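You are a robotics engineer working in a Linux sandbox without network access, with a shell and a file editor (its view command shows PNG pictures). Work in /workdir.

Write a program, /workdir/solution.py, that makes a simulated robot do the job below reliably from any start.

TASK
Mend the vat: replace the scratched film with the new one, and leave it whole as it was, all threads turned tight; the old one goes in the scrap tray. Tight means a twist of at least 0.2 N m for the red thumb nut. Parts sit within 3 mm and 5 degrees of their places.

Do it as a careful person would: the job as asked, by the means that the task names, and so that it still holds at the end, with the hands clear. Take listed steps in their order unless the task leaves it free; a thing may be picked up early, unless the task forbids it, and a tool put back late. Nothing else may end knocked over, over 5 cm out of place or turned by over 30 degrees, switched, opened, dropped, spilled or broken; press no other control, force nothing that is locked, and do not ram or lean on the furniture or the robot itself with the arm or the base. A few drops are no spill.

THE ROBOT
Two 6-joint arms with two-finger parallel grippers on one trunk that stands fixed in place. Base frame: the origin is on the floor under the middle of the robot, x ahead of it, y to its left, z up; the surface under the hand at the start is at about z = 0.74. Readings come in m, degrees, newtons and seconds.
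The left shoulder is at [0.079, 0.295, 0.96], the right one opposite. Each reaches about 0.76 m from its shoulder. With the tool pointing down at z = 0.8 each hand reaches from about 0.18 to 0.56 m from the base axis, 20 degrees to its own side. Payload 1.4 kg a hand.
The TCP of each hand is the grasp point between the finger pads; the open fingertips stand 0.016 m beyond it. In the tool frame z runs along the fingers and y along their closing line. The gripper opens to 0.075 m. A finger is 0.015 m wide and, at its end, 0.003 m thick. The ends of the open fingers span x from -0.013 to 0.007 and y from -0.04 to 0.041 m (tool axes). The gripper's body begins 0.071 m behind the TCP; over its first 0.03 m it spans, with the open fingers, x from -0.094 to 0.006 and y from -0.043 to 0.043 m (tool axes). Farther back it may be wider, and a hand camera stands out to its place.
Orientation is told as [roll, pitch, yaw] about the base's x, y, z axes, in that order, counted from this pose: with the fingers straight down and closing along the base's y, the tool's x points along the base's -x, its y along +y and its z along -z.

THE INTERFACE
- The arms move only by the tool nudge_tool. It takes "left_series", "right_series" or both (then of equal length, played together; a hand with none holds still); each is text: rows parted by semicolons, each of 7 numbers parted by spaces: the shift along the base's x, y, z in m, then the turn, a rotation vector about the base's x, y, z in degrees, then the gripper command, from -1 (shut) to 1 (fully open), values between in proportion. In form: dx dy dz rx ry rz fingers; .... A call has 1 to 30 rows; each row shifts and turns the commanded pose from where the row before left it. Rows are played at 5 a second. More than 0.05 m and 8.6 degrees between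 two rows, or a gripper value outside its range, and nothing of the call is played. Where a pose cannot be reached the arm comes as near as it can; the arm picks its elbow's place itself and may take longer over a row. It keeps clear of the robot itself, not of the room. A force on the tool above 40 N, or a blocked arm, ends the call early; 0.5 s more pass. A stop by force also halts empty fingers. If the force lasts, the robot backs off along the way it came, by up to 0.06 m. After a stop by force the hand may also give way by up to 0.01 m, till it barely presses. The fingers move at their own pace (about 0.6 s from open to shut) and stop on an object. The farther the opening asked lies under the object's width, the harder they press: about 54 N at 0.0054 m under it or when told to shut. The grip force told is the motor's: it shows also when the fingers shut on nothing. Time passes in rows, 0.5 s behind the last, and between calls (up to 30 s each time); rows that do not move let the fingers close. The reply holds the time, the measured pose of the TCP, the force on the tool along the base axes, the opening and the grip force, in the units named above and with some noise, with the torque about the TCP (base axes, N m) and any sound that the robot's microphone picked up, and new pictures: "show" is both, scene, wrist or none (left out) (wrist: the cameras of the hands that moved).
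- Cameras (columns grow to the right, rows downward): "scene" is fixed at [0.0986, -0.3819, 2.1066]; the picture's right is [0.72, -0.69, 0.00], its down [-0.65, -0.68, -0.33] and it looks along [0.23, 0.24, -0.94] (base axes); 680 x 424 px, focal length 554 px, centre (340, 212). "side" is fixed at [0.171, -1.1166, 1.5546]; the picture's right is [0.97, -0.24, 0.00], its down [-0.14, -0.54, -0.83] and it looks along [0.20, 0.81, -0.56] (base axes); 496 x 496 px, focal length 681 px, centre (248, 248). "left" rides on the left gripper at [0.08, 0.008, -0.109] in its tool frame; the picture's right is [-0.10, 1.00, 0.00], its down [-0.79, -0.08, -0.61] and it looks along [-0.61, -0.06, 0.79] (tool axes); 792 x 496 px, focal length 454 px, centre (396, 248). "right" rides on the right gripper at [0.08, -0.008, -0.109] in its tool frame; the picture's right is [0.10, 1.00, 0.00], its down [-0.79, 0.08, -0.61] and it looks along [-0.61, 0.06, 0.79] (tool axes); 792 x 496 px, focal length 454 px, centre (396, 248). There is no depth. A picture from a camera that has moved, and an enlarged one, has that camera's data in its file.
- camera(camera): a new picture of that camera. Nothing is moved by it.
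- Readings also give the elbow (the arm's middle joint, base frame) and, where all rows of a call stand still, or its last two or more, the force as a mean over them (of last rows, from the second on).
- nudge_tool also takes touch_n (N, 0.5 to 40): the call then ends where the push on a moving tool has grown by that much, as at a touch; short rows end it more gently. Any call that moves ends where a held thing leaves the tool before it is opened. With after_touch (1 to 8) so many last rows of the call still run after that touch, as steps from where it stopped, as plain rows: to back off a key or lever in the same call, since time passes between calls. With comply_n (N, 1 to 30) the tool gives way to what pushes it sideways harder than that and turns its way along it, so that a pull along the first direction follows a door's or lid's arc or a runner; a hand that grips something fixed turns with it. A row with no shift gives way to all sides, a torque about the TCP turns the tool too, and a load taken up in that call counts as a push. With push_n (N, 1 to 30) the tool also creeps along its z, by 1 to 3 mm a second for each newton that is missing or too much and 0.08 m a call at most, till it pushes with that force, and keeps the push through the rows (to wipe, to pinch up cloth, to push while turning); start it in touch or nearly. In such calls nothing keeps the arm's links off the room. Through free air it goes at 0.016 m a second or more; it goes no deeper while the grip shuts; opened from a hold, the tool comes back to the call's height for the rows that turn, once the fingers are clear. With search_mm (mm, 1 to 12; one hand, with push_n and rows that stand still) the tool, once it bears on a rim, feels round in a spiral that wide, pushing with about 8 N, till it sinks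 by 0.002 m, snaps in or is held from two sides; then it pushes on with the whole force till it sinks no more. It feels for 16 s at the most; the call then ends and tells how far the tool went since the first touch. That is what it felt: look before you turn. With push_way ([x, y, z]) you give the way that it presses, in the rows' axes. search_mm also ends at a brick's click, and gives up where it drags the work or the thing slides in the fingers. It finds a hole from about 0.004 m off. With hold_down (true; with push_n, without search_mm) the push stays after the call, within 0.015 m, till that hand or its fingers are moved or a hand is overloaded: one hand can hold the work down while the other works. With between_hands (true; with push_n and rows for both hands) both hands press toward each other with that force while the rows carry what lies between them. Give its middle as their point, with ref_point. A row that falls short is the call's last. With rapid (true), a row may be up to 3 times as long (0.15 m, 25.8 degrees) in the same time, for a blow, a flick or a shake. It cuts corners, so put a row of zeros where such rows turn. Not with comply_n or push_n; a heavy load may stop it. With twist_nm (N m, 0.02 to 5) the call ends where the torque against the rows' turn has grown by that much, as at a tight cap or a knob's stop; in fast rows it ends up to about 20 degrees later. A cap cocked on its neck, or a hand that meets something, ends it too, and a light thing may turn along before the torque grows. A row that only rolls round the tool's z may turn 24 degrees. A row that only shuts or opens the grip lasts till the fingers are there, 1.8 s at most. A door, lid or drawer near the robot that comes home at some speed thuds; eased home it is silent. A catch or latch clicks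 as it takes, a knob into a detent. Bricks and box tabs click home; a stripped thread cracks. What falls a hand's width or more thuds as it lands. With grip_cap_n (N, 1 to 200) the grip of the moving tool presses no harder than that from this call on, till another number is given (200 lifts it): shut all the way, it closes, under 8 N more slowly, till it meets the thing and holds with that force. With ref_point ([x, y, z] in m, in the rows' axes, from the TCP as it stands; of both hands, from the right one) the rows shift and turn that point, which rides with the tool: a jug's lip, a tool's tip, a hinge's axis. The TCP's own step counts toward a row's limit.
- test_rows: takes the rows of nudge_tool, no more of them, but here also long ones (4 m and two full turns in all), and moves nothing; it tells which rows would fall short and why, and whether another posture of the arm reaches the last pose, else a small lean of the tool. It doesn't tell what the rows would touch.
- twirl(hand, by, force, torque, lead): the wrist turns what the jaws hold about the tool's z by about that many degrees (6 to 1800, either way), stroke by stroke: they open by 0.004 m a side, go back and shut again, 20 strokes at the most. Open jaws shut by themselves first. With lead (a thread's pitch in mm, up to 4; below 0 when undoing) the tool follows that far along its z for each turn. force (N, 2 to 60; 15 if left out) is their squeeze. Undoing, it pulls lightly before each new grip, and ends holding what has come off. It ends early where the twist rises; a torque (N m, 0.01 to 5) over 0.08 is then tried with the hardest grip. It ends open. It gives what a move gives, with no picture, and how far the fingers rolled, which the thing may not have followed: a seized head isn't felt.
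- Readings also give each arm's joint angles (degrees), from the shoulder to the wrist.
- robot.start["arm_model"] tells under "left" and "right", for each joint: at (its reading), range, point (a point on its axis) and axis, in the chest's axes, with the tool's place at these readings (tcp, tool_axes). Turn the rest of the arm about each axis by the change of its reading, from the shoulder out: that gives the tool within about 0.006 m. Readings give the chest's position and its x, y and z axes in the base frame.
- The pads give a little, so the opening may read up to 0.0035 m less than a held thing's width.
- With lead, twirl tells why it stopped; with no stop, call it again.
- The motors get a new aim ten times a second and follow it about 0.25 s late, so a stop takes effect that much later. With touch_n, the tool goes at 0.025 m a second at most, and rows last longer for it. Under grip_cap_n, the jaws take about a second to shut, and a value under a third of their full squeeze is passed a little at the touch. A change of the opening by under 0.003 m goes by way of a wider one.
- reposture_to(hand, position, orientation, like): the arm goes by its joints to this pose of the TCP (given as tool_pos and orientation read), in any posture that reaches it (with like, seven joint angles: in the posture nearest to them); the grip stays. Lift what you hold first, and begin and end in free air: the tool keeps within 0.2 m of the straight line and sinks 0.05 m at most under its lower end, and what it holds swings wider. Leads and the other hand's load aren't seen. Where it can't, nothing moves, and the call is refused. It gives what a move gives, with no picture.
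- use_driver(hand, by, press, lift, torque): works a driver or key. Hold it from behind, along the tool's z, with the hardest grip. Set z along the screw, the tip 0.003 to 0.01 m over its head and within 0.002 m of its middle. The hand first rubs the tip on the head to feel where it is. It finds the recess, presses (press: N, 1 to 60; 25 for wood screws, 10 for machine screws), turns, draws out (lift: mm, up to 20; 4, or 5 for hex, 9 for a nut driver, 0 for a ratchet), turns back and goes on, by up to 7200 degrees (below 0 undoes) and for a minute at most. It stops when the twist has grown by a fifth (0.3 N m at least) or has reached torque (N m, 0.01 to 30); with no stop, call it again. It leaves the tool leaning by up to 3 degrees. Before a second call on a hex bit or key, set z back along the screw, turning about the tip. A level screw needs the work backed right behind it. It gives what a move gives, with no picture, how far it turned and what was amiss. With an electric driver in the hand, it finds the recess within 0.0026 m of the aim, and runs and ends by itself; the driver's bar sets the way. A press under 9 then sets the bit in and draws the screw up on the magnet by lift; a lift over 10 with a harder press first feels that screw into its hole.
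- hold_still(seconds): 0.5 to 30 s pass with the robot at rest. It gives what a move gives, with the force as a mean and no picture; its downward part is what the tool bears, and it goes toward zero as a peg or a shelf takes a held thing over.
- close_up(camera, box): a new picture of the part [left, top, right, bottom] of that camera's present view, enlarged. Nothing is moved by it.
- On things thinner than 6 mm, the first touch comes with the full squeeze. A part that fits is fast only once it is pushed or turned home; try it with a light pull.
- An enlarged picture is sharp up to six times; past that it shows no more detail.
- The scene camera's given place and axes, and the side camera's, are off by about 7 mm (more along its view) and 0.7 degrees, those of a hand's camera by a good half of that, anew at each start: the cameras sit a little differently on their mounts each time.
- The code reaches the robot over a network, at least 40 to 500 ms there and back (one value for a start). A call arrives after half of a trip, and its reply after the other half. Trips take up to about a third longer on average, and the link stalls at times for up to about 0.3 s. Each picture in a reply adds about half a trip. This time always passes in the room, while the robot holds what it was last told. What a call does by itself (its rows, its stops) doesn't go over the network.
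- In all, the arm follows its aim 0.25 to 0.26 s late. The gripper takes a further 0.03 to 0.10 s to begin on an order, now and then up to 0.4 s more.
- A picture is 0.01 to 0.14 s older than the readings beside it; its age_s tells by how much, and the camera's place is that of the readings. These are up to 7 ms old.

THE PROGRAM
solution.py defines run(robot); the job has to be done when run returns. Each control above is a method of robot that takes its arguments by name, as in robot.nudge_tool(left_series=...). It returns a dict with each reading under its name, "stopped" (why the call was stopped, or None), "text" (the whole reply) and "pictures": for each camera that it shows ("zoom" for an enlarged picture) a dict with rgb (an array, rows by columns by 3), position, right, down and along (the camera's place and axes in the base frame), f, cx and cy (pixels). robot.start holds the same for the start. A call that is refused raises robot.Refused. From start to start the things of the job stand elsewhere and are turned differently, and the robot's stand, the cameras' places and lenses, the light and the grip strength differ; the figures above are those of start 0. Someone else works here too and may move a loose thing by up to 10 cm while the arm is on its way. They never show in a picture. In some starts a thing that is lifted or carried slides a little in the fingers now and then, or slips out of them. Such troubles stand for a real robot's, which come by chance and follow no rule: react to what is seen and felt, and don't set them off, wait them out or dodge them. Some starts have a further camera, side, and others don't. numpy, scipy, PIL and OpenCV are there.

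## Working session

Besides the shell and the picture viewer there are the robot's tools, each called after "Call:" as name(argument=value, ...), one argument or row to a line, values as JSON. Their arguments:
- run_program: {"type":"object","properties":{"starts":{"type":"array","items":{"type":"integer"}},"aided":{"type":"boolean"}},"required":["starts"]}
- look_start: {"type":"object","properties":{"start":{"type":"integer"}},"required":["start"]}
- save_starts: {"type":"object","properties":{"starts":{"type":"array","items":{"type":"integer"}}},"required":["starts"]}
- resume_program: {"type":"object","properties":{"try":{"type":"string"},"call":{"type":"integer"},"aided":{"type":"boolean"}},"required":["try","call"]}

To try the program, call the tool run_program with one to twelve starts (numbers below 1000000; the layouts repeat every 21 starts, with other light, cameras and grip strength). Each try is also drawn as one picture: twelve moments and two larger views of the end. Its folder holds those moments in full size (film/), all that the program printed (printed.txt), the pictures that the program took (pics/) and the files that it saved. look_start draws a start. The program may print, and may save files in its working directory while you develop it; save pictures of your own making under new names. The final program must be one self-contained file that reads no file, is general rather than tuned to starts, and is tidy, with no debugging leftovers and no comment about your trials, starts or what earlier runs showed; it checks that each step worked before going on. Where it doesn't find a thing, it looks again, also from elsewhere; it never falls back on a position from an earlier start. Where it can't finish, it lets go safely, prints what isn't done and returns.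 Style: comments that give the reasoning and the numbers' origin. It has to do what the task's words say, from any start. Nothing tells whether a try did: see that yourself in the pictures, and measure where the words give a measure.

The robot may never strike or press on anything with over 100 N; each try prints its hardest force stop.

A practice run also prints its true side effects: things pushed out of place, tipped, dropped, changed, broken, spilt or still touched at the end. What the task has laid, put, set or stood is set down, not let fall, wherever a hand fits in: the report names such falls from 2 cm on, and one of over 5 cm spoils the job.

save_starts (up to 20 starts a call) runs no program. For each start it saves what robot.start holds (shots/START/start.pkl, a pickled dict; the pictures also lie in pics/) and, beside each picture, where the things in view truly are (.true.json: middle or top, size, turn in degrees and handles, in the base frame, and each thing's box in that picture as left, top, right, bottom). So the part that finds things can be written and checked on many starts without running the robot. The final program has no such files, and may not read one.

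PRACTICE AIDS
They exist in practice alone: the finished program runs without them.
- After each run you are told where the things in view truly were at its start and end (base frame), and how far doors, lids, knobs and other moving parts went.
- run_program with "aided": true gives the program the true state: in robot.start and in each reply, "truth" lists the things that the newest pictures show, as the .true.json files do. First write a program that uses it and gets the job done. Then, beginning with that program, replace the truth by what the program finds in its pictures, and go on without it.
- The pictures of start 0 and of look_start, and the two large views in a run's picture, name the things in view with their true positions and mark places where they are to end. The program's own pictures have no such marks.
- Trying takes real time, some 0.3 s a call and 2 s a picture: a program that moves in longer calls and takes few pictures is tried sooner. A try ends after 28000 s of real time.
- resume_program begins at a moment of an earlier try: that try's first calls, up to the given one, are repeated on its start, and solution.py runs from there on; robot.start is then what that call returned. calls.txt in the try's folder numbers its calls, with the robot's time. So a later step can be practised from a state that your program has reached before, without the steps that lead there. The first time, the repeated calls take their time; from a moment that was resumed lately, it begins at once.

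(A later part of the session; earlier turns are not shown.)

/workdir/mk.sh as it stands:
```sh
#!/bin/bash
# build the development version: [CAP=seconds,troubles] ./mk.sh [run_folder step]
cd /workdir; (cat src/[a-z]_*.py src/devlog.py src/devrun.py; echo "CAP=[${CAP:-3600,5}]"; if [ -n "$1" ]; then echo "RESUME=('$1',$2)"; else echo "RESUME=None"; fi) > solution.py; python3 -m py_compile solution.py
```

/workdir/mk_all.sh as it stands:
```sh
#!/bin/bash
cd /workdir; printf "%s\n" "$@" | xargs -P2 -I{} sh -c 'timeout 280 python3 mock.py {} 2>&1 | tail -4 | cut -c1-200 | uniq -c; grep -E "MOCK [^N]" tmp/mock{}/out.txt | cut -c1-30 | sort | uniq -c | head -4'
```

```bash
cd /workdir && cat src/f_eyes.py
```

```text
# ----------------------------------------------------------------------------
# Looking: the scene camera tells roughly where things are, the hand cameras exactly.
# ----------------------------------------------------------------------------

FOUND = 0.45     # a right pose has 0.5 to 0.85 of its edges in the picture, a wrong one about 0.3
EXPECTED = 0.27  # less will do just where a thing was thought: if it is gone, 0.2 at most show there
FAR_REACHES = (24, 15, 9, 5, 3, 2, 2)

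# In a partial view, height and tilt trade off against position. So a thing that is known to
# lie flat is held to that firmly: all points of an edge err alike, and would outvote it.
FLAT = slack_of(10, 0.15, 0.04, 4)
ANY_WAY = slack_of(15, 20, 12, 10)

# Views of the vat for measuring an arm: fingertips short of it and over the table, swing, lean.
VIEWS = ((0.09, 0.145, 0, 20), (0.05, 0.10, 65, 5), (0.09, 0.11, 0, 30), (0.05, 0.10, -65, 5))


def best_of(fits):
    return max(fits, key=lambda fit: fit.merit)


def tumbles(name):
    """The ways in which a thing may have come to rest after a fall, over a spot of the table."""
    if name in NUTS:
        ways = [turn(), turn(x=180), *(turn(z=yaw) @ turn(y=90) for yaw in range(0, 360, 30))]
        return [shift(z=NUT_RADIUS) @ way @ shift(z=-NUT_HEIGHT / 2) for way in ways]
    return [shift()] + [shift(z=0.03) @ turn(roll, pitch) for roll in (0, 15, -15, 30, -30) for pitch in (0, 13, -13)]


class Eyes:
    """Keeps the bench up to date from pictures."""

    def __init__(self, robot, bench):
        self.robot, self.bench = robot, bench
        self.first = Picture(robot.start["pictures"]["scene"])

    # --- By the scene camera

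    def overview(self):
        return Picture(self.robot.camera(camera="scene")["pictures"]["scene"])

    def survey(self, *names):
        """With the arms out of the way, check where these things are, and seek those that are gone."""
        for name in names:
            withdraw(*self.bench.arms)
            if name in self.bench.places and self.confirm(name, self.bench.places[name]):
                continue
            if not any(self.confirm(name, place) for place in self.candidates(name)):
                self.seek_by_hand(name)

    def confirm(self, name, place):
        """Whether an enlarged scene picture shows a thing at about this pose."""
        reach = SHAPES[name].half + 0.03
        pixels = self.first.pixels(apply(place, box_corners((*-reach, 0), (*reach, 0.06))))
        box = np.clip([pixels.min(0), pixels.max(0)], 0, self.first.size).astype(int)
        if (box[1] - box[0]).min() < 16:
            return False
        picture = Picture(self.robot.close_up(camera="scene", box=box.ravel().tolist())["pictures"]["zoom"])
        # The camera's distance is told only roughly, so the fit may slide along the view, and is then put back.
        slack = slack_of(15, 3 if name in NUTS else 15, 0.7, 5)
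        fit = best_of(find(picture, *self.bench.scene(name, place), slack, 0.02, [yaw], keep=1)
                      for yaw in turns_of(name, 4, 4))
        middle = fit.place[:3, 3] + (0, 0, SHAPES[name].height)
        fit.place[:3, 3] += picture.on_level(picture.pixels(middle), place[2, 3] + SHAPES[name].height) - middle
        log('   dz', round((middle[2] - place[2, 3] - SHAPES[name].height) * 1000))
        log('confirm', self.robot.n, name, round(fit.merit, 2), fit.count, fit.place[:3, 3] * 1000, round(yaw_of(fit.place), 1), round(tilt_of(fit.place), 1))
        if fit.merit > FOUND:
            self.bench.note(name, slid(place, fit.place))
        return fit.merit > FOUND

    def candidates(self, name):
        """The three likeliest poses of a thing that lies flat anywhere on the table."""
        picture, places = self.overview(), self.bench.places
        yaw = yaw_of(places.get(name, places.get("base", turn(z=-90))))
        scene, group = self.without_twin(name, lying(0.45, 0.05, yaw))
        fits = [refine(picture, moved(scene, group, place), group, slack_of(15, 0.1, 0.1, 8), (7, 4, 2, 2))
                for place in search(picture, scene, group, 0.45, turns_of(name, 90), 10)]
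        found = [levelled(fit.place) for fit in sorted(fits, key=lambda fit: -fit.merit)]
        return [place for i, place in enumerate(found) if all(apart(place, better) > 0.015 for better in found[:i])][:3]

    def without_twin(self, name, place):
        """A scene for seeking a thing, in which what could be taken for it is masked out."""
        company = self.bench.company(name)
        with self.bench.supposing(name, place):
            twins = [other for other in self.bench.places if other not in company
                     and (other.split()[-1] == name.split()[-1] or (name in NUTS and other == "tray"))]
            return [(SHAPES[part], self.bench.places[part]) for part in company + twins], list(range(len(company)))

    # --- By the hands' cameras

    def look_at(self, arm, place, short, height, swing, lean):
        """A picture of a place from about this view, as far as reach and clutter allow."""
        for share, nearer in itertools.product((1, 0.5), (0, 0.02, -0.02, 0.04, -0.04, 0.07, -0.07, 0.1, 0.15, 0.2)):
            spot = (lying(*place[:2, 3], arm.bearing(place)) @ shift(-nearer) @ turn(z=share * swing)
                    @ tool_at((-short, 0, height), 0, lean))
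            if (self.bench.allows(arm, [spot], OPEN, np.zeros((0, 3)))
                    and arm.can_follow(arm.route(shift(-8 * MM) @ spot, 25))):
                arm.travel(spot, OPEN)
                return arm.look()
        raise Trouble(f"the {arm.side} hand gets no view of {place[:2, 3].round(2)}")

    def glance(self, name):
        """Measure a thing with the nearer hand's camera. Gives the picture."""
        place = self.bench.places[name]
        arm, other = sorted(self.bench.arms, key=lambda arm: arm.distance(place))
        other.withdraw()
        picture = self.look_at(arm, place, 0.12, 0.16, 0, 10)
        self.see(picture, name)
        return picture

    def seek_by_hand(self, name):
        """Look for a thing where it was last, where the scene camera suggests, and then all over the table."""
        last = self.bench.places.get(name)
        spots = self.candidates(name)
        if last is not None:
            spots = [spot for spot in spots[:1] if apart(spot, last) < 0.1] + [levelled(last)] + spots
        spots += [lying(x, y, yaw_of(spots[0])) for x in (0.3, 0.45, 0.6) for y in (0.4, 0.2, 0, -0.2, -0.4)]
        for spot in spots:
            arm, other = sorted(self.bench.arms, key=lambda arm: abs(arm.distance(spot) - 0.4))
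            other.withdraw()
            with contextlib.suppress(Trouble):
                self.bench.note(name, self.inspect(arm, name, spot))
                return
        raise Trouble(f"the {name} is nowhere to be seen")

    def inspect(self, arm, name, spot):
        """Find a thing that lies any way up near a spot: roughly from high up, then from two sides."""
        def tumbled(picture, around, distance, most):
            fits = [find(picture, *self.without_twin(name, levelled(around) @ way), ANY_WAY, distance,
                         turns_of(name, most), keep=2) for way in tumbles(name)]
            return sorted((fit for fit in fits if -0.02 < lowest(name, fit.place) - TABLE < 0.08),
                          key=lambda fit: -fit.merit * min(1, fit.count / 150))

        rough = tumbled(self.look_at(arm, spot, 0.04, 0.19, 0, 5), spot, 0.12, 60)
        log('rough', self.robot.n, name, [(round(f.merit, 2), f.count, (f.place[:3, 3] * 1000).round(), round(tilt_of(f.place))) for f in rough[:1]])
        if not rough or rough[0].merit < EXPECTED:
            raise Lost(name)
        pictures = [self.look_at(arm, rough[0].place, 0.03, 0.1 if name in NUTS else 0.15, swing, 8) for swing in (35, -35)]
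        pairs = [(fit, refine(second, *self.bench.scene(name, fit.place), 4 * fit.spread + slack_of(1, 1, 0.3, 0.3)))
                 for first, second in (pictures, pictures[::-1]) for fit in tumbled(first, rough[0].place, 0.04, 10)[:5]]
        fit = best_of([Fit(spot)] + [Fit(then.place, (fit.support + then.support) / 2, (fit.count + then.count) / 2)
                                     for fit, then in pairs])
        log('inspect', self.robot.n, name, round(fit.merit, 2), fit.count, fit.place[:3, 3] * 1000, round(yaw_of(fit.place)), round(tilt_of(fit.place)))
        snap(pictures[1], *self.bench.scene(name, fit.place), fit.place, self.robot.n, 'inspect ' + name)
        if fit.merit < FOUND:
            raise Lost(name)
        if tilt_of(fit.place) > (12 if name in NUTS else 1.5):
            return fit.place
        return levelled(fit.place, None if fit.place[2, 3] < TABLE + 3 * MM else fit.place[2, 3])

    def see(self, picture, name):
        """Measure a thing in a hand camera's picture. Tells how far it was from where it was thought."""
        name = self.bench.company(name)[0]
        place = self.bench.places[name]
        flat = tilt_of(place) < 0.1
        scene, group = self.bench.scene(name, place)
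        slack = FLAT if flat else slack_of(5, 1, 0.5, 3)
        fit = best_of([refine(picture, scene, group, slack, FAR_REACHES[1:]), find(picture, scene, group, slack, 0.025, keep=2)])
        if fit.merit < FOUND:  # perhaps the arm errs by more than usual here
            loose = refine(picture, moved(scene, group, fit.place), group, slack_of(5, 3, 0.7, 2), FAR_REACHES[1:])
            log('   loose', round(fit.merit, 2), round(loose.merit, 2), difference(loose.place, fit.place) * U6)
            fit = loose if loose.merit > max(FOUND, fit.merit + 0.15) else fit
        log('see', self.robot.n, name, round(fit.merit, 2), fit.count, difference(fit.place, place) * U6)
        snap(picture, scene, group, fit.place, self.robot.n, name)
        if fit.merit < (EXPECTED if apart(fit.place, place) < 8 * MM else FOUND):
            raise Lost(name)
        self.bench.note(name, slid(place, fit.place) if flat else fit.place)
        return apart(fit.place, place)

    def see_part(self, picture, name, place, slack):
        """Measure one part of the stack by itself."""
        with self.bench.apart_from_stack(name):
            scene, group = self.bench.scene(name, place)
        fit = best_of(refine(picture, scene, group, slack, FAR_REACHES[first:]) for first in (0, 3))
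        log('part', self.robot.n, name, round(fit.merit, 2), fit.count, as_step(inverse(place) @ fit.place) * U6)
        snap(picture, scene, group, fit.place, self.robot.n, name + ' part')
        if fit.merit < EXPECTED:
            raise Lost(name)
        return fit.place

    def see_load(self, arm):
        """Measure how the carried thing sits in the fingers, as it may have slid. Gives the picture."""
        picture = arm.look()

        def fitted(load, slack, reaches):
            return refine(picture, *self.bench.scene(arm.held, arm.place @ load), slack, reaches)

        slack = slack_of(2, 0.5, 0.2, 0.1) if arm.held in NUTS else slack_of(3, 1, 2, 1.5)
        kept = best_of(fitted(arm.load, slack, FAR_REACHES[first:]) for first in (1, 3))
        slipped = best_of(fitted(shift(along) @ turn(y=swing) @ arm.load, slack_of(4, 3, 5, 1.5), FAR_REACHES)
                          for along in (0, 7 * MM, -7 * MM) for swing in (0, 7, -7, 16, -16))
        fit = slipped if slipped.merit > max(FOUND, kept.merit + 0.1) else kept
        log('load', self.robot.n, arm.held, round(kept.merit, 2), round(slipped.merit, 2), fit.count, as_step(inverse(arm.place @ arm.load) @ fit.place) * U6)
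        snap(picture, *self.bench.scene(arm.held, arm.place @ arm.load), fit.place, self.robot.n, arm.held + ' load')
        if fit.merit > EXPECTED:
            arm.load = inverse(arm.place) @ fit.place
        self.bench.note(arm.held, arm.place @ arm.load)
        return picture

    def calibrate(self, arm, level):
        """Fit an arm's errors so that the vat stays put in views from several sides, and lies
        where the scene camera has it. Level says that it is known to stand flat on the table."""
        self.survey("base")
        vat, views = levelled(self.bench.places["base"]), []
        for view in VIEWS:
            picture = self.look_at(arm, vat, *view)
            arm.measure_mount(picture)
            # At first the arm may err by centimetres in height and by degrees in tilt.
            doubts = [] if views else [shift(z=0.02), shift(z=-0.02), turn(x=6), turn(x=-6), turn(y=6), turn(y=-6)]
            fit = best_of(find(picture, *self.bench.scene("base", vat @ doubt), slack_of(20, 20, 6, 6), 0.07, (-6, 0, 6))
                          for doubt in (shift(), *doubts))
            log('view', self.robot.n, round(fit.merit, 2), fit.count, difference(fit.place, vat) * U6)
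            snap(picture, *self.bench.scene("base", vat), fit.place, self.robot.n, 'view')
            if fit.merit < FOUND:
                raise Trouble("the vat is not where it was")
            views.append((arm.angles, inverse(picture.place) @ fit.place))
            misfit = arm.fit_errors([(angles, arm.mount @ seen) for angles, seen in views], vat,
                                    scatter(1, 0.2, 0.1, 0.4) if level else scatter(1, 4, 3, 0.4))
        seen = arm.place @ arm.mount @ views[-1][1]
        log('calib', arm.side, round(misfit, 1), 'tilt', round(tilt_of(seen), 1), arm.errors[:12] / DEG, arm.errors[12:18] * U6, arm.errors[18:] * 1000)
        self.survey("base")
        if misfit > 3 or apart(self.bench.places["base"], vat) > 5 * MM:
            raise Trouble("the vat moved while it was being measured")
        # With one end up on a frame the vat would tilt by 2.4 degrees at least.
        self.bench.note("base", levelled(seen) if tilt_of(seen) < 1.5 else seen)
```

```bash
cd /workdir && sed -n 1,300p src/g_job.py
```

```text
# ----------------------------------------------------------------------------
# The job
# ----------------------------------------------------------------------------

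TIGHT = 0.5  # N m as read: the 0.2 asked for, and room for the rub on the wall and in the wrist
SWINGS = ((-100, 100), (-90, 90), (-100, 60), (-60, 100), (-60, 60), (-100, 20), (-20, 100), (-35, 35))
EASING = np.cumsum([0.5] + [1] * 7 + [0.5]) / 8  # a stroke in nine rows, gentle at both ends

# A hole finds its stud from about 2 mm off, and sight is good to about 1 mm. The arm is too
# soft to rub a thing round on the studs, so after two misses it is set down beside the aim.
PECKS = [shift(x * MM, y * MM) for x, y in
         ((0, 0), (0, 0), (2, 0), (-2, 0), (0, 2), (0, -2), (2.5, 2.5), (-2.5, -2.5), (2.5, -2.5), (-2.5, 2.5))]


class Turner:
    """An arm that turns a nut on its stud in strokes. Its yaws count from the arm's bearing."""

    def __init__(self, arm, seat):
        self.arm = arm
        self.centre(seat)
        for self.low, self.high in SWINGS:
            # Tried a little towards the other hand, to have something to spare.
            sweep = [shift(y=-8 * MM * arm.outward) @ self.at(yaw, 0) for yaw in np.linspace(self.low, self.high, 11)]
            if arm.gets_through(*sweep) and arm.can_follow(arm.route(sweep[0], 30) + sweep):
                self.stroke = (self.high - self.low) / 360  # in turns
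                return
        raise Trouble(f"the {arm.side} hand has no room to turn the nut")

    def centre(self, seat):
        self.seat = lying(*seat[:2, 3], self.arm.bearing(seat), seat[2, 3])

    def nut_at(self, yaw, turns):
        """The nut's pose when it is undone by so many turns."""
        return self.seat @ shift(z=turns * PITCH) @ turn(z=yaw)

    def at(self, yaw, turns):
        return self.nut_at(yaw, np.clip(turns, 0, THREAD + 0.5)) @ NUT_GRIP

    def sweep(self, end, turns, rise=0.0):
        start = wrapped(yaw_of(self.arm.goal @ DOWN) - yaw_of(self.seat))
        return [self.at(start + (end - start) * share, turns + rise * share) for share in EASING]

    def regrip(self, yaw, turns, anchor=False, force=200):
        """Open, swing back round the nut and take it anew."""
        arm = self.arm
        arm.follow([arm.goal] * 2 + self.sweep(yaw, turns), [2 * NUT_RADIUS + 10 * MM] * 11, rapid=True)
        state(arm, 'open')
        if anchor:
            arm.anchor()
        arm.set_grip(0, grip_cap_n=force)
        if arm.opening < 1.5 * NUT_RADIUS:
            raise Trouble("the nut is not between the fingers")

    def tighten(self):
        """Turn on in small steps with the full grip. Tells whether the twist came up to tight."""
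        arm, twists = self.arm, []
        yaw = (self.low + self.high) / 2 + 30
        self.regrip(yaw, 0)
        for _ in range(15):
            yaw -= 2 if arm.twist > TIGHT / 2 else 4  # against a stop, each degree adds 0.13 N m
            arm.follow([self.at(yaw, 0)])
            state(arm, 'tighten')
            twists.append(arm.twist)
            # Weak fingers slip round the nut a little under that twist.
            if arm.twist > TIGHT or sum(twist > 0.75 * TIGHT for twist in twists) > 4:
                return True
        return False


class Job:
    """The steps of mending the vat. Each can be begun again after a mishap."""

    def __init__(self, robot):
        self.arms = [Arm(robot, "left"), Arm(robot, "right")]
        self.bench = Bench(self.arms)
        self.eyes = Eyes(robot, self.bench)
        self.home = None   # where the vat stood
        self.lost = set()  # what has to be sought before going on

    def steps(self):
        left, right = self.arms
        return [("find the things", self.find_things),
                ("bring the vat in reach of both hands", self.bring_vat_in_reach),
                ("measure the left arm", self.eyes.calibrate, left, True),
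                ("measure the right arm", self.eyes.calibrate, right, True),
                ("find room for the wall", self.reserve_room),
                ("take off the left nut", self.take_nut_off, left),
                ("take off the right nut", self.take_nut_off, right),
                ("take off the wall", self.put_aside, "wall"),
                ("take off the sealing ring", self.put_aside, "ring"),
                ("put the old film in the tray", self.scrap_old_film),
                ("put on the new film", self.put_on, "new film"),
                ("put on the sealing ring", self.put_on, "ring"),
                ("put on the wall", self.put_on, "wall"),
                ("start the left nut", self.start_nut, left),
                ("start the right nut", self.start_nut, right),
                # One tight nut alone would lever up the wall's other end.
                ("run the left nut down", self.screw_down, left, False),
                ("screw the right nut tight", self.screw_down, right, True),
                ("screw the left nut tight", self.screw_down, left, True),
                ("put the vat back", self.put_vat_back),
                ("check the result", self.check_result)]

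    def run(self, first=0):
        steps = self.steps()
        for number, (title, *step) in list(enumerate(steps))[first:]:
            checkpoint(self, number, title)
            if not self.persist(title, *step):
                with contextlib.suppress(Trouble):
                    self.let_go()
                print("Not done:", "; ".join(title for title, *_ in steps[number:]))
                return
        print("The vat is mended.")

    def persist(self, title, step, *arguments):
        for attempt in range(8):
            try:
                if attempt:
                    self.let_go()
                    self.look_round()
                step(*arguments)
                return True
            except Trouble as trouble:
                print(f"Could not {title} this time: {trouble}.")
                log('TROUBLE', title, trouble)
                if isinstance(trouble, Lost):
                    self.lost.add(trouble.name)
        return False

    # --- Getting back to a known state

    def let_go(self):
        """Set down what is carried, and take both hands away."""
        for arm in sorted(self.arms, key=lambda arm: arm.held is not None):
            if arm.held and arm.opening < SHAPES[arm.held].width / 2:
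                self.lost.add(self.bench.company(arm.held)[0])
            elif arm.held:
                self.lay_down(arm)
            if arm.grip == 0:
                self.release(arm)
        withdraw(*self.arms)

    def look_round(self):
        bench = self.bench
        for name in sorted(self.lost):
            if name != "base":
                bench.take_off(name)
            self.eyes.seek_by_hand(name)
            self.lost.remove(name)
            if bench.is_next_on_stack(name):
                bench.put_on(name)
        self.eyes.survey(*(name for name, place in bench.places.items()
                           if name not in bench.stack[1:] and bench.room(name, [place])[0] > 0))
        if self.home is not None and bench.is_untouched and not self.workable(bench.places["base"]):
            self.bring_vat_in_reach()

    # --- Taking and putting

    def other(self, arm):
        return self.arms[arm is self.arms[0]]

    def take(self, arm, name, grip, width=None):
        """Look at a thing from just over the grip, go down and shut the fingers on it."""
        width, places = width or SHAPES[name].width, self.bench.places
        arm.travel(backed_off(places[name] @ grip, 0.05), width + PLAY)
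        if self.eyes.see(arm.look(), name) > 0.01:
            arm.move(backed_off(places[name] @ grip, 0.05))
            self.eyes.see(arm.look(), name)
        goal = places[name] @ grip
        arm.move(backed_off(goal, 0.022))
        arm.settle(goal, 0.8 * MM)
        before = arm.place
        arm.set_grip(0, grip_cap_n=200)
        state(arm, 'took ' + name)
        if abs(arm.opening - width) > 4 * MM:
            raise Trouble(f"the fingers missed the {name}")
        # Shutting centres the thing between the fingers.
        return shift(y=-(inverse(before) @ goal)[1, 3]) @ inverse(before) @ places[name]

    def pick_up(self, arm, name, grip):
        arm.load = self.take(arm, name, grip)
        arm.held = name

    def move_load(self, arm, *places, stride=0.02):
        """Move the carried thing through these poses of its own."""
        arm.burden = sum(WEIGHTS[part] for part in self.bench.company(arm.held))
        try:
            arm.move(*(place @ inverse(arm.load) for place in places), stride=stride)
        finally:
            self.bench.note(arm.held, arm.place @ arm.load)
        state(arm, 'moved ' + arm.held)
        if arm.opening < SHAPES[arm.held].width / 2:
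            raise Trouble(f"the {arm.held} slipped from the fingers")

    def carry(self, arm, target):
        """Lift the carried thing, and bring it over a target."""
        rise, across = self.bench.way(arm.held, arm.goal @ arm.load, target)
        self.move_load(arm, *rise, stride=8 * MM)
        self.move_load(arm, *across)

    def set_down(self, arm, target):
        """Lower the carried thing till it rests, and let go. The soft arm takes up the last 2 mm."""
        name = arm.held
        self.move_load(arm, shift(z=8 * MM) @ target, shift(z=-2 * MM) @ target, stride=6 * MM)
        short = self.bench.places[name][2, 3] - target[2, 3]
        if short > 2 * MM:  # stretched far out, the arm is held up by its friction
            self.move_load(arm, shift(z=-2 * MM - min(short, 6 * MM)) @ target, stride=3 * MM)
        if self.bench.places[name][2, 3] > target[2, 3] + 6 * MM:
            raise Trouble(f"something lies under the {name}")
        self.release(arm)
        if tilt_of(target) > 5:
            raise Lost(name)
        self.bench.note(name, levelled(target, target[2, 3]))
        self.eyes.see(arm.look(), name)

    def release(self, arm):
        """Let the thing bear its own weight, open the fingers, and lift them clear."""
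        if arm.burden:
            arm.burden = 0.0
            arm.send([arm.wanted])
        arm.held = None
        arm.set_grip(arm.opening + PLAY)
        arm.trim = np.zeros(6)
        arm.move(backed_off(arm.place, np.clip(TRAVEL_HEIGHT - arm.place[2, 3], 0.02, 0.05)), stride=0.012)

    def lay_down(self, arm, user=None):
        """Put the carried thing on a free spot of the table close by, handy for the arm that uses it next."""
        self.other(arm).withdraw()
        bench, name, start, user = self.bench, arm.held, arm.place @ arm.load, user or arm
        points, grip = bench.points(bench.company(name)), inverse(arm.load)
        spots = bench.free_spots(name, yaw_of(start) + np.array(turns_of(name, 30, 30)),
                                 lambda spot: apart(spot, start) + 2 * max(0, abs(user.distance(spot) - 0.35) - 0.05))
        if name in NUTS:
            attitude = pose((tool_at((0, 0, 0), 0, righting_lean(arm.load)) @ arm.load)[:3, :3])
            spots = [lying(*spot[:2, 3], arm.bearing(spot) + swing, TABLE - lowest(name, attitude)) @ attitude
                     for spot in spots[:300] for swing in (0, 60, -60)]
        elif name in bench.stack:
            spots = [spot @ SEATS[name] for spot in spots]
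        for spot in spots[:900]:
            # It may land a little aside, and the hand has to get at it again.
            around = [shift(x, y) @ spot @ grip for x, y in circle(0.012, 0, 6)]
            if bench.allows(arm, around, SHAPES[name].width + PLAY, points):
                rise, across = bench.way(name, start, spot)
                path = [place @ grip for place in (rise[-1], *across[::-2][::-1])]
                if not bench.crosses_clutter(name, across[1:]) and arm.can_follow(path + around):
                    self.carry(arm, spot)
                    self.set_down(arm, spot)
                    return
        self.lower_blindly(arm)

    def lower_blindly(self, arm):
        """For want of a free spot, rest the carried thing on whatever is under it."""
        name = arm.held
        while arm.place[2, 3] < arm.goal[2, 3] + 5 * MM:
            self.move_load(arm, shift(z=-6 * MM) @ arm.goal @ arm.load)
        self.release(arm)
        raise Lost(self.bench.company(name)[0])

    def fetch(self, name, targets):
        """Bring a frame over the best of some targets, by way of the table if no one grip suits both ends."""
        bench = self.bench
        for _ in range(3):
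            withdraw(*self.arms)
            with bench.apart_from_stack(name):
                arm, grip, target = self.first_leg(name, targets)
            self.pick_up(arm, name, grip)
            bench.take_off(name)
            self.carry(arm, target)
            if any(target is wanted for wanted in targets):
                return arm, target
            self.eyes.see_load(arm)
            self.set_down(arm, target)
        raise Trouble(f"the {name} gets no nearer to its place")

    def first_leg(self, name, targets):
        """A plan that takes a frame to a target, or to a spot from where another one does."""
        bench, start = self.bench, self.bench.places[name]
        for firm in (True, False):
            plan = bench.plan(name, targets, firm)
            if plan:
                return plan
            for spot in bench.free_spots(name, yaw_of(start) + np.array(turns_of(name, 60, 20)),
                                         lambda spot: apart(spot, start) + apart(spot, targets[0]))[:450:3]:
                with bench.supposing(name, spot):
                    onward = bench.plan(name, targets, firm)
                plan = onward and bench.plan(name, [spot], False)
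                if plan:
                    return plan
        raise Trouble(f"no grip takes the {name} to its place")

    # --- The vat as a whole

    def find_things(self):
        withdraw(*self.arms)
        pictures = [self.eyes.first, self.eyes.overview()]
        self.bench.chart(pictures)
        self.eyes.survey("base", "tray", "new film")
        self.bench.chart(pictures)  # these three no longer count as clutter
        self.home = levelled(self.bench.places["base"])
        nearer, farther = sorted(self.arms, key=lambda arm: arm.distance(self.home))
```

```bash
cd /workdir && sed -n 300,600p src/g_job.py; cat src/devlog.py src/devrun.py
```

```text
        nearer, farther = sorted(self.arms, key=lambda arm: arm.distance(self.home))
        self.eyes.calibrate(nearer, False)
        farther.errors[FOOT] = nearer.errors[FOOT]  # mostly the scene camera's error, so the same for both

    def workable(self, place):
        """Whether with the vat here each hand can turn its nut, and hold the vat for the other."""
        points = self.bench.points(self.bench.stack)
        for arm in self.arms:
            seat = place @ SEATS[arm.side + " nut"]
            nut = lying(*seat[:2, 3], arm.bearing(seat), seat[2, 3]) @ shift(0.01)
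            for path in ([place @ SEATS["wall"] @ tab_grip(arm)], [nut @ turn(z=yaw) @ NUT_GRIP for yaw in (-90, 0, 90)]):
                if not self.bench.allows(arm, path, 2 * TAB_HALF + PLAY, points):
                    return False
        return True

    def films_can_be_swapped(self, place):
        """Whether with the vat here one grip takes each film all the way."""
        bench = self.bench
        with bench.supposing("base", place), bench.apart_from_stack(*bench.stack[1:]):
            bench.places = {name: bench.places[name] for name in ("base", "old film", "new film", "tray")}
            return (bench.plan("old film", bench.tray_spots(), False)
                    and bench.plan("new film", [bench.seat("new film")], True))

    def bring_vat_in_reach(self):
        """Move the vat to where both hands work on it with ease, unless it stands flat at such a place."""
        bench = self.bench
        start = bench.places["base"]

        def strain(place):
            stretches = [arm.distance(place @ SEATS[arm.side + " nut"]) for arm in self.arms]
            return sum(abs(stretch - 0.41) for stretch in stretches) + abs(yaw_of(place) + 90) / 500

        if tilt_of(start) < 1 and self.workable(start) and self.films_can_be_swapped(start):
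            return
        spots = bench.free_spots("base", range(-120, -29, 10), lambda spot: strain(spot) + 0.4 * apart(spot, start))
        spots = list(itertools.islice(filter(self.workable, spots), 60))
        for choosy, firm in ((True, True), (False, True), (False, False)):
            for spot in spots:
                if (not choosy or self.films_can_be_swapped(spot)) and self.move_vat([spot], firm):
                    return
        if not self.workable(start):
            raise Trouble("there is no place where both hands reach the vat")

    def move_vat(self, spots, firm):
        plan = self.bench.plan("wall", [spot @ SEATS["wall"] for spot in spots], firm)
        if plan:
            arm, grip, target = plan
            log('move vat', arm.side, target[:2, 3] * 1000, yaw_of(target))
            self.other(arm).withdraw()
            self.pick_up(arm, "wall", grip)
            self.carry(arm, target)
            self.set_down(arm, target)
        return plan is not None

    def put_vat_back(self):
        """Back to where it stood, or as near to that as leaves it clear of other things."""
        spots = [shift(x, y) @ self.home for x in (0, -0.015, 0.015) for y in (0, -0.015, 0.015)]
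        place = self.bench.places["base"]
        if apart(place, self.home) > 0.01 or abs(wrapped(yaw_of(place) - yaw_of(self.home))) > 5:
            withdraw(*self.arms)
            if not self.move_vat([spot for spot, room in zip(spots, self.bench.room("base", spots)) if room > 0], False):
                raise Trouble("the vat's place is taken")

    def check_result(self):
        self.eyes.survey("base", "tray", "old film")
        self.scrap_old_film()
        withdraw(*self.arms)

    # --- The frames

    def spots_aside(self, name):
        """Poses on the table where a frame could wait, the best first. Far down the list they are thinned out."""
        bench, start = self.bench, self.bench.places[name]
        with bench.apart_from_stack(name):
            spots = bench.free_spots(name, yaw_of(start) + np.array(turns_of(name, 75, 15)), lambda spot: (
                apart(spot, start) + abs(wrapped(yaw_of(spot) - yaw_of(start))) / 600
                + min(abs(arm.distance(spot) - 0.4) for arm in self.arms)))
        return spots[:120:4] + spots[120:1200:30]

    def reserve_room(self):
        """Choose the wall's spot now, so that no nut is laid there."""
        with self.bench.apart_from_stack("wall"):
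            plan = self.bench.plan("wall", self.spots_aside("wall"), True)
        self.bench.reserved = plan and plan[2]

    def put_aside(self, name):
        """Lift a frame off the studs and lay it on the table; if room is short, the ring goes on the wall."""
        bench = self.bench
        if bench.lies_apart(name, 0):
            return
        spots, bench.reserved = self.spots_aside(name), None
        if name == "ring":
            spots.append(levelled(bench.places["wall"], TABLE + WALL))
        arm, spot = self.fetch(name, spots)
        picture = self.eyes.see_load(arm)
        if spot[2, 3] > TABLE + PLATE:
            self.eyes.see(picture, "wall")
            spot = bench.places["wall"] @ shift(z=WALL)
        self.set_down(arm, spot)

    def old_film_is_in_tray(self):
        inside = inverse(self.bench.places["tray"]) @ self.bench.places["old film"]
        return tilt_of(inside) < 3 and (abs(apply(inside, footprint("old film"))[:, :2]) < TRAY_HALF).all()

    def scrap_old_film(self):
        if self.old_film_is_in_tray():
            return
        self.eyes.survey("tray")
        with contextlib.suppress(Lost):  # the scene camera alone errs by up to 10 mm, which just does
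            self.eyes.glance("tray")
        arm, spot = self.fetch("old film", self.bench.tray_spots())
        self.eyes.see_load(arm)
        self.set_down(arm, spot)
        if not self.old_film_is_in_tray():
            raise Trouble("the old film does not lie flat in the tray")

    def put_on(self, name):
        """Thread a frame onto both studs and lower it to its seat."""
        bench = self.bench
        if name in bench.stack:
            picture = self.eyes.glance("base")
        else:
            arm, _ = self.fetch(name, [bench.seat(name)])
            if not any(self.thread_on(arm, peck) for peck in PECKS):
                raise Trouble(f"the {name} does not go onto the studs")
            bench.put_on(name)
            self.release(arm)
            picture = arm.look()
            self.eyes.see(picture, "base")
        self.eyes.see_part(picture, name, bench.seat(name), slack_of(1, 0.5, 0.2, 0.5))

    def thread_on(self, arm, peck):
        """Try once to lower the carried frame along the studs. Tells whether it got to its seat."""
        name = arm.held
        self.eyes.see(self.eyes.see_load(arm), "base")
        seat = self.bench.seat(name)
        drop = STUD_TOP - SEATS[name][2, 3] - (WALL - WALL_TAB if name == "wall" else 0.0)
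        self.touch_down(arm, seat @ peck @ shift(z=drop), 8 * MM)
        for level in (drop - 8 * MM, max(drop - 0.02, 0), -2 * MM):
            # From here on the studs guide the frame, and the arm stays where they hold it.
            self.move_load(arm, slid(shift(z=level) @ seat, arm.place @ arm.load), stride=5 * MM)
            holes = apply(inverse(seat) @ arm.place @ arm.load, [(STUD_X, 0, 0), (-STUD_X, 0, 0)])
            log('   holes', round(level * 1000), (holes - [(STUD_X, 0, 0), (-STUD_X, 0, 0)]) * 1000)
            if holes[:, 2].max() > level + 5 * MM:
                self.move_load(arm, slid(shift(z=drop + CLEARANCE) @ seat, arm.place @ arm.load), stride=5 * MM)
                return False
        return True

    def touch_down(self, arm, resting, depth):
        """Aim the carried thing just over the studs' ends and go slowly down. Each mm that it
        falls short presses with about 0.3 N."""
        arm.settle(shift(z=4 * MM) @ resting @ inverse(arm.load), 0.6 * MM)
        self.move_load(arm, shift(z=-depth) @ resting, stride=2 * MM)

    # --- The nuts

    def hold_vat(self, arm):
        """Hold the vat by a tab: it is so light that it would turn along with a nut."""
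        self.other(arm).withdraw()
        self.take(arm, "wall", tab_grip(arm), 2 * TAB_HALF)

    def grip_seated_nut(self, arm, nut):
        """Look at a nut on its stud, and bring the open fingers round it."""
        turner = Turner(arm, self.bench.seat(nut))
        arm.travel(shift(z=0.03) @ turner.at(0, 0), 2 * NUT_RADIUS + 10 * MM)
        picture = arm.look()
        self.eyes.see(picture, "base")
        place = self.eyes.see_part(picture, nut, self.bench.places[nut], slack_of(1, 0.2, 0.1, 0.1))
        turner.centre(slid(self.bench.seat(nut), place))
        arm.settle(turner.at(0, self.bench.undone[nut]), 1.5 * MM)
        return turner

    def comes_off(self, arm, pull):
        """Whether the held nut follows the hand up. Each mm that it doesn't pulls with about 0.4 N."""
        before, goal = arm.place[2, 3], arm.goal
        arm.move(raised(goal, before + pull), stride=2.5 * MM)
        state(arm, 'pull %.1f' % ((arm.place[2, 3] - before) * 1000))
        if arm.place[2, 3] > before + pull / 2:
            return True
        arm.move(raised(goal, before), stride=4 * MM)
        return False

    def take_nut_off(self, arm):
        nut = arm.side + " nut"
        if nut in self.bench.stack:
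            self.unscrew(arm, nut)
        self.make_handy(arm, nut)

    def unscrew(self, arm, nut):
        holder = self.other(arm)
        self.hold_vat(holder)
        turner = self.grip_seated_nut(arm, nut)
        for number in range(int(1.6 * THREAD / turner.stroke)):
            turner.regrip(turner.low, self.bench.undone[nut], anchor=number % 3 == 2)
            arm.follow(turner.sweep(turner.high, self.bench.undone[nut], turner.stroke), rapid=True)
            self.bench.undone[nut] += turner.stroke
            state(arm, 'undone %.2f' % self.bench.undone[nut])
            # Near the thread's end the fingers may open only on a nut that is still fast.
            if self.bench.undone[nut] > THREAD - 0.6 and self.comes_off(arm, 12 * MM):
                break
        else:
            raise Trouble(f"the {nut} does not come off")
        self.bench.take_off(nut)
        arm.held, arm.load = nut, inverse(NUT_GRIP)
        self.move_load(arm, *(shift(z=0.02) @ turner.nut_at(yaw, 0) for yaw in (turner.high, 0)))
        self.release(holder)
        self.eyes.see_load(arm)
        self.lay_down(arm)

    def nut_grip(self, arm, nut, leans):
        """A grip on a loose nut that is clear of its neighbours, or None."""
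        place, points = self.bench.places[nut], self.bench.points([nut])
        self.other(arm).withdraw()
        return next((grip for grip in nut_grips(arm, place, leans)
                     if self.bench.allows(arm, [place @ grip], 2 * NUT_RADIUS + PLAY, points)
                     and arm.can_follow(arm.route(shift(-6 * MM) @ place @ grip, 30))), None)

    def make_handy(self, user, nut):
        """See to it that a loose nut stands upright where its arm can take it for turning. Gives that grip."""
        for _ in range(4):
            grip = self.nut_grip(user, nut, [NUT_LEAN]) if self.bench.lies_apart(nut, 0) else None
            if grip is not None:
                return grip
            for arm in (user, self.other(user)):
                grip = self.nut_grip(arm, nut, [NUT_LEAN, 25, 37, 0])
                if grip is not None:
                    self.pick_up(arm, nut, grip)
                    self.lay_down(arm, user)
                    break
            else:
                break
        raise Trouble(f"neither hand gets at the {nut}")

    def start_nut(self, arm):
        """Set a nut on its stud and turn it till the thread has caught."""
        bench, nut = self.bench, arm.side + " nut"
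        if nut in bench.stack:
            return
        grip = self.make_handy(arm, nut)
        turner = Turner(arm, bench.seat(nut))
        self.pick_up(arm, nut, grip)
        resting = (STUD_TOP - SEATS[nut][2, 3]) / PITCH  # on the stud's end, in turns
        # A nut is the same all round, so its yaw may as well be the hand's.
        arm.load = arm.load @ turn(z=-yaw_of(NUT_GRIP @ arm.load))
        self.carry(arm, turner.nut_at(0, 0))
        for peck in PECKS:
            self.move_load(arm, *(shift(z=0.01) @ turner.nut_at(yaw, resting) for yaw in (0, turner.high)))
            self.eyes.see(self.eyes.see_load(arm), "base")
            turner.centre(peck @ bench.seat(nut))
            self.touch_down(arm, turner.nut_at(turner.high, resting), 7 * MM)
            log('   nut at', ((arm.place @ arm.load)[:3, 3] - turner.seat[:3, 3]) * 1000)
            self.move_load(arm, *(turner.nut_at(yaw, THREAD - 4) for yaw in np.linspace(turner.high, turner.low, 30)))
            if not self.comes_off(arm, 8 * MM):  # more would lift the vat
                bench.undone[nut] = THREAD - turner.stroke
                bench.put_on(nut)
                self.release(arm)
                return
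            self.move_load(arm, shift(z=0.01) @ turner.nut_at(turner.low, resting))
        raise Trouble(f"the {nut} does not catch")

    def screw_down(self, arm, tight):
        """Turn a nut tight, or down to about a turn over the wall. The light grip slips sooner than it strips the thread."""
        holder, nut = self.other(arm), arm.side + " nut"
        self.start_nut(arm)
        self.hold_vat(holder)
        turner = self.grip_seated_nut(arm, nut)
        for number in range(int(2.5 * THREAD / turner.stroke)):
            if not tight and self.bench.undone[nut] < 1.3:
                break
            turner.regrip(turner.high, self.bench.undone[nut], anchor=number % 3 == 2, force=25)
            ran = arm.follow(turner.sweep(turner.low, self.bench.undone[nut], -turner.stroke), rapid=True, twist_nm=0.22)
            self.bench.undone[nut] -= turner.stroke * ran
            state(arm, 'undone %.2f' % self.bench.undone[nut])
            if (not ran or self.bench.undone[nut] < -0.5) and turner.tighten():
                self.bench.undone[nut] = 0.0
                break
        else:
            raise Trouble(f"the {nut} does not go down")
        self.release(arm)
        picture = arm.look()
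        self.eyes.see(picture, "base")
        place = self.eyes.see_part(picture, nut, self.bench.seat(nut), slack_of(0.5, 3, 0.1, 0.1))
        if place[2, 3] > self.bench.seat(nut)[2, 3] + (2 if tight else 4) * MM:
            self.bench.undone[nut] = (place[2, 3] - self.bench.seat(nut)[2, 3]) / PITCH
            raise Trouble(f"the {nut} is short of the wall")
        self.release(holder)


def run(robot):
    Job(robot).run()
import pickle as _pk, time as _time, os as _os
np.set_printoptions(precision=2,suppress=True,linewidth=200)
_LOGF=open("out.txt","w"); _QUIET=[False]
_NT=[0]; CAP=[1e9,99]
def log(*a):
    _NT[0]+=a[0]=='TROUBLE'
    if not _QUIET[0]: _LOGF.write(" ".join(" ".join(str(x) for x in a).split())+"\n"); _LOGF.flush()
U6=np.repeat([1000,1/DEG],3)
def _pack(r):
    return {**r,'pictures':{k:{**p,'rgb':cv2.imencode('.png',np.asarray(p['rgb'],'uint8'))[1]} for k,p in r.get('pictures',{}).items()}}
def _unpack(r):
    return {**r,'pictures':{k:{**p,'rgb':cv2.imdecode(p['rgb'],1)} for k,p in r.get('pictures',{}).items()}}
def readlog(d):
    f=open(d+'/log.pkl','rb'); st=_pk.load(f); L=[]
    while True:
        try: L.append(_pk.load(f))
        except Exception: return st,L
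class Logged:
    """Logs every call; with replay=(folder, n) answers the first n calls from an earlier log."""
    def __init__(s,robot,replay=None):
        s._r=robot; s.start=robot.start; s.Refused=robot.Refused; s.n=0; s.f=open('log.pkl','wb'); s.t=0; s.old=[]
        if replay:
            st,L=readlog('/workdir/runs/'+replay[0]); s.start=_unpack(st); s.old=L[:replay[1]]; _QUIET[0]=True
        s.last=s.start; _pk.dump(_pack(s.start),s.f)
    def __getattr__(s,name):
        if name.startswith('_'): raise AttributeError(name)
        def call(**k):
            t0=_time.time()
            if t0-_T0>CAP[0] or _NT[0]>=CAP[1]: raise RuntimeError('dev cap')
            if s.n<len(s.old):
                assert s.old[s.n][1]==name,(s.n,name); r=_unpack(s.old[s.n][3])
            else: _QUIET[0]=False; r=getattr(s._r,name)(**k)
            r['real']=_time.time()-t0; s.n+=1; s.last={**s.last,**r}; s.t=r.get('t',s.t)
            _pk.dump((s.n,name,k,_pack(r)),s.f); s.f.flush()
            x=[a+':'+str(v) for a,v in r.items() if not a.startswith(('left_','right_','chest','left joints','right joints')) and a not in ('text','t','truth','pictures','real') and v]
            if x: log('   !!',s.n,name,x)
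            return r
        return call
def state(L,tag=''):
    r=L.robot.last
    log(' ',L.robot.n,L.robot.t,L.side[0],tag,'miss',np.round(difference(L.place,L.goal)*U6,1),'F',r[L.side+'_wrist_force'],'tz',L.twist,'o',L.opening)
def snap(pic,scene,group,place,n,name):
    _os.makedirs('snap',exist_ok=True)
    im=np.ascontiguousarray((255*(pic.colour[...,::-1]/255.)**.7).astype('uint8'))
    _,uv,_,lk,_=expected_edges(pic,moved(scene,group,place),group)
    for u,l in zip(uv,lk): cv2.circle(im,tuple(np.round(u*8).astype(int)),8,(0,255,0) if l[0]!=l[1] else (255,255,0),-1,cv2.LINE_AA,3)
    f='snap/%04d_%s'%(n,name.replace(' ','_')); cv2.imwrite(f+'.jpg',im)
    key={id(v):k for k,v in SHAPES.items()}
    _pk.dump((pic.place,[(key.get(id(s)) or vars(s),p) for s,p in scene],group,place),open(f+'.pkl','wb'))
_ARMKEYS=('errors','measured','angles','opening','grip','aim','wanted','trim','held','load','mount','mount_merit')
def checkpoint(job,number,title):
    r=job.eyes.robot; log('== STEP',number,title,'call',r.n,'t',r.t,'real',round(_time.time()-_T0))
    _pk.dump(dict(n=r.n,number=number,arms=[{k:getattr(a,k) for k in _ARMKEYS} for a in job.arms],bench={k:v for k,v in vars(job.bench).items() if k!='arms'},job={k:v for k,v in vars(job).items() if k not in('arms','bench','eyes')}),open('ck%02d.pkl'%number,'wb'))
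_T0=_time.time()
def run(robot):
    import traceback
    try:
        if RESUME:
            d='/workdir/runs/'+RESUME[0]; ck=_pk.load(open(d+'/ck%02d.pkl'%RESUME[1],'rb'))
            class _R:
                start=_unpack(_pk.load(open(d+'/log.pkl','rb')))
                def __getattr__(s,k,r=robot): return getattr(r,k)
            robot=Logged(_R()); robot.n=ck['n']; job=Job(robot)
            for a,v in zip(job.arms,ck['arms']): vars(a).update(v)
            vars(job.bench).update(ck['bench']); vars(job).update(ck['job']); job.run(ck['number'])
        else:
            job=Job(Logged(robot)); job.run()
        checkpoint(job,99,'end')
    except Exception: log(traceback.format_exc()); print('CRASH')
```

```bash
cd /workdir && ./mk.sh && time ./mk_all.sh 1 5 10 13 17 8 6 0 2 3 2>&1 | head -80
```

```text
      1 The vat is mended.
      1 5 t 1108 cpu 80 tests 36 ['base', 'new film', 'ring', 'wall'] {'left nut': np.float64(0.0), 'right nut': np.float64(0.0)} home [-17.  -3.   0.] tray 4
      1 MOCK OFFAXIS 0.004788611660605
      1 The vat is mended.
      1 1 t 1105 cpu 82 tests 38 ['base', 'new film', 'ring', 'wall'] {'left nut': np.float64(0.0), 'right nut': np.float64(2.324446475496542e-07)} home [-20.  11.   0.] tray 5
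      1 MOCK OFFAXIS 0.004877530514236
      1 MOCK OFFAXIS 0.004899646473114
      1 MOCK OFFAXIS 0.005089562829501
      1 MOCK OFFAXIS 0.005245902378061
      1 The vat is mended.
      1 10 t 1102 cpu 79 tests 39 ['base', 'new film', 'ring', 'wall'] {'left nut': np.float64(0.0), 'right nut': np.float64(0.0)} home [-8. 11. -0.] tray 4
      1 MOCK OFFAXIS 0.004413647735134
      1 The vat is mended.
      1 13 t 1149 cpu 82 tests 42 ['base', 'new film', 'ring', 'wall'] {'left nut': np.float64(0.0), 'right nut': np.float64(0.0)} home [-9. -2. -0.] tray 4
      1 MOCK OFFAXIS 0.004721624731467
      1 The vat is mended.
      1 8 t 1236 cpu 83 tests 54 ['base', 'new film', 'ring', 'wall'] {'left nut': np.float64(0.0008347516542010383), 'right nut': np.float64(2.328787795878245e-05)} home [-13.  -4.   0.] tray 0
      1 MOCK OFFAXIS 0.004018765092386
      1 MOCK OFFAXIS 0.004394195567643
      1 The vat is mended.
      1 17 t 1128 cpu 92 tests 59 ['base', 'new film', 'ring', 'wall'] {'left nut': np.float64(1.802545628808932e-09), 'right nut': np.float64(0.0)} home [-19.  11.  -0.] tray 3
      1 MOCK DRAG wall [ 4.11 3.88 -0.
      1 MOCK DRAG wall [ 6.09 5.7 -0. 
      1 MOCK OFFAXIS 0.004071929904347
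      1 The vat is mended.
      1 0 t 1122 cpu 84 tests 35 ['base', 'new film', 'ring', 'wall'] {'left nut': np.float64(4.564035735741514e-05), 'right nut': np.float64(9.418894784750541e-06)} home [-33.  14.   0.] tray 1
      1 MOCK OFFAXIS 0.004137500611152
      1 The vat is mended.
      1 6 t 1109 cpu 92 tests 37 ['base', 'new film', 'ring', 'wall'] {'left nut': np.float64(0.0), 'right nut': np.float64(0.0)} home [-15.   3.   0.] tray 1
      1 The vat is mended.
      1 2 t 1126 cpu 79 tests 37 ['base', 'new film', 'ring', 'wall'] {'left nut': np.float64(0.0), 'right nut': np.float64(1.1958093793475023e-05)} home [-15.   6.   0.] tray 1
      1 MOCK OFFAXIS 0.004990234811420
      1 MOCK OFFAXIS 0.004990484704263
      1 MOCK OFFAXIS 0.005003708276706
      1 MOCK OFFAXIS 0.005008987996779
      1 The vat is mended.
      1 3 t 1107 cpu 81 tests 37 ['base', 'new film', 'ring', 'wall'] {'left nut': np.float64(0.0), 'right nut': np.float64(0.0)} home [-14.  -2.   0.] tray 2
      1 MOCK OFFAXIS 0.004509347550757
real	7m4.522s
user	13m47.593s
sys	0m4.872s
```

```bash
cd /workdir && ls runs | tail -30; ls runs/021*43* | head -40; cat tmp/tight.py; python3 tmp/tight.py 021 2>&1 | cut -c1-260 | head -40
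```

```text
019_start2
019_start20
019_start3
019_start4
019_start6
019_start9
020_start22
020_start26
020_start27
020_start28
020_start29
020_start31
020_start32
020_start33
020_start34
020_start35
020_start36
020_start39
021_start43
021_start44
021_start47
021_start48
021_start50
021_start52
021_start55
021_start56
021_start58
021_start59
021_start61
021_start62
calls.txt
ck00.pkl
ck01.pkl
ck02.pkl
ck03.pkl
ck04.pkl
ck05.pkl
ck06.pkl
ck07.pkl
ck08.pkl
ck09.pkl
ck10.pkl
ck11.pkl
ck12.pkl
ck13.pkl
ck14.pkl
ck15.pkl
ck16.pkl
ck17.pkl
ck18.pkl
ck19.pkl
ck99.pkl
film
film.png
log.pkl
out.txt
pics
printed.txt
snap
solution.py
exec(open('/workdir/dev.py').read())
for d in sorted(glob.glob(f'/workdir/runs/{sys.argv[1]}_start*')):
    L=None; o=[]
    for l in open(d+'/out.txt'):
        w=l.split()
        if l.startswith('== STEP') and o: print(d[-2:],*o); o=[]
        if ' tighten ' in l:
            L=L or _lg(d); r=L[int(w[0])][3]; n=sorted([x for x in r.get('truth',[]) if 'nut' in x['name']],key=lambda x:x['centre'][1]*(-1 if w[2]=='l' else 1))
            o.append(w[2]*(not o)+f"{w[-3]}"+(f"@{n[0]['yaw']:.0f}" if n else ''))
43 r0.08@-46 0.19@-50 0.09@-53 0.08@-57 0.11@-61 0.13@-66 0.12@-69 0.14@-73 0.14@-77 0.14@-81 0.06@-85 0.13@-89 0.11@-93 0.09@-97 0.12@-101 0.5@-103 0.76@-103
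43 l0.0@-147 0.07@-150 0.33@-152 0.36@-152 0.34@-152 0.3@-152 0.44@-152 0.57@-152
44 r0.11@-26 0.09@-30 0.15@-34 0.13@-38 0.08@-42 0.17@-46 0.11@-50 0.14@-53 0.11@-57 0.3@-61 0.48@-61 0.48@-61 0.6@-62
44 l0.0@151 0.07@147 0.03@143 0.59@142
50 r0.19@-9 0.11@-13 0.13@-16 0.11@-20 0.14@-24 0.16@-28 0.12@-32 0.47@-34 0.47@-34 0.54@-34
50 l0.23@121 0.49@121 0.72@121
55 r0.06@-8 0.04@-12 0.12@-16 0.12@-20 0.13@-24 0.11@-28 0.11@-32 0.1@-36 0.08@-40 0.12@-44 0.07@-48 0.15@-52 0.12@-56 0.53@-58
55 l0.04@90 0.08@86 0.67@86
56 r0.12@-32 0.11@-35 0.09@-39 0.12@-43 0.15@-47 0.16@-51 0.15@-55 0.13@-59 0.12@-63 0.58@-64
56 l0.04@148 0.09@144 0.29@143 0.37@143 0.52@143
61 r0.16@-91 0.15@-95 0.09@-99 0.11@-103 0.1@-107 0.13@-111 0.19@-115 0.11@-119 0.12@-123 0.11@-127 0.13@-131 0.1@-135 0.53@-137
61 l0.28@122 0.46@122 0.57@122
62 r0.14@-42 0.06@-46 0.08@-50 0.09@-54 0.11@-58 0.15@-62 0.09@-66 0.05@-70 0.38@-73 0.48@-73 0.61@-73
62 l0.03@-153 0.44@-154 0.51@-154
```

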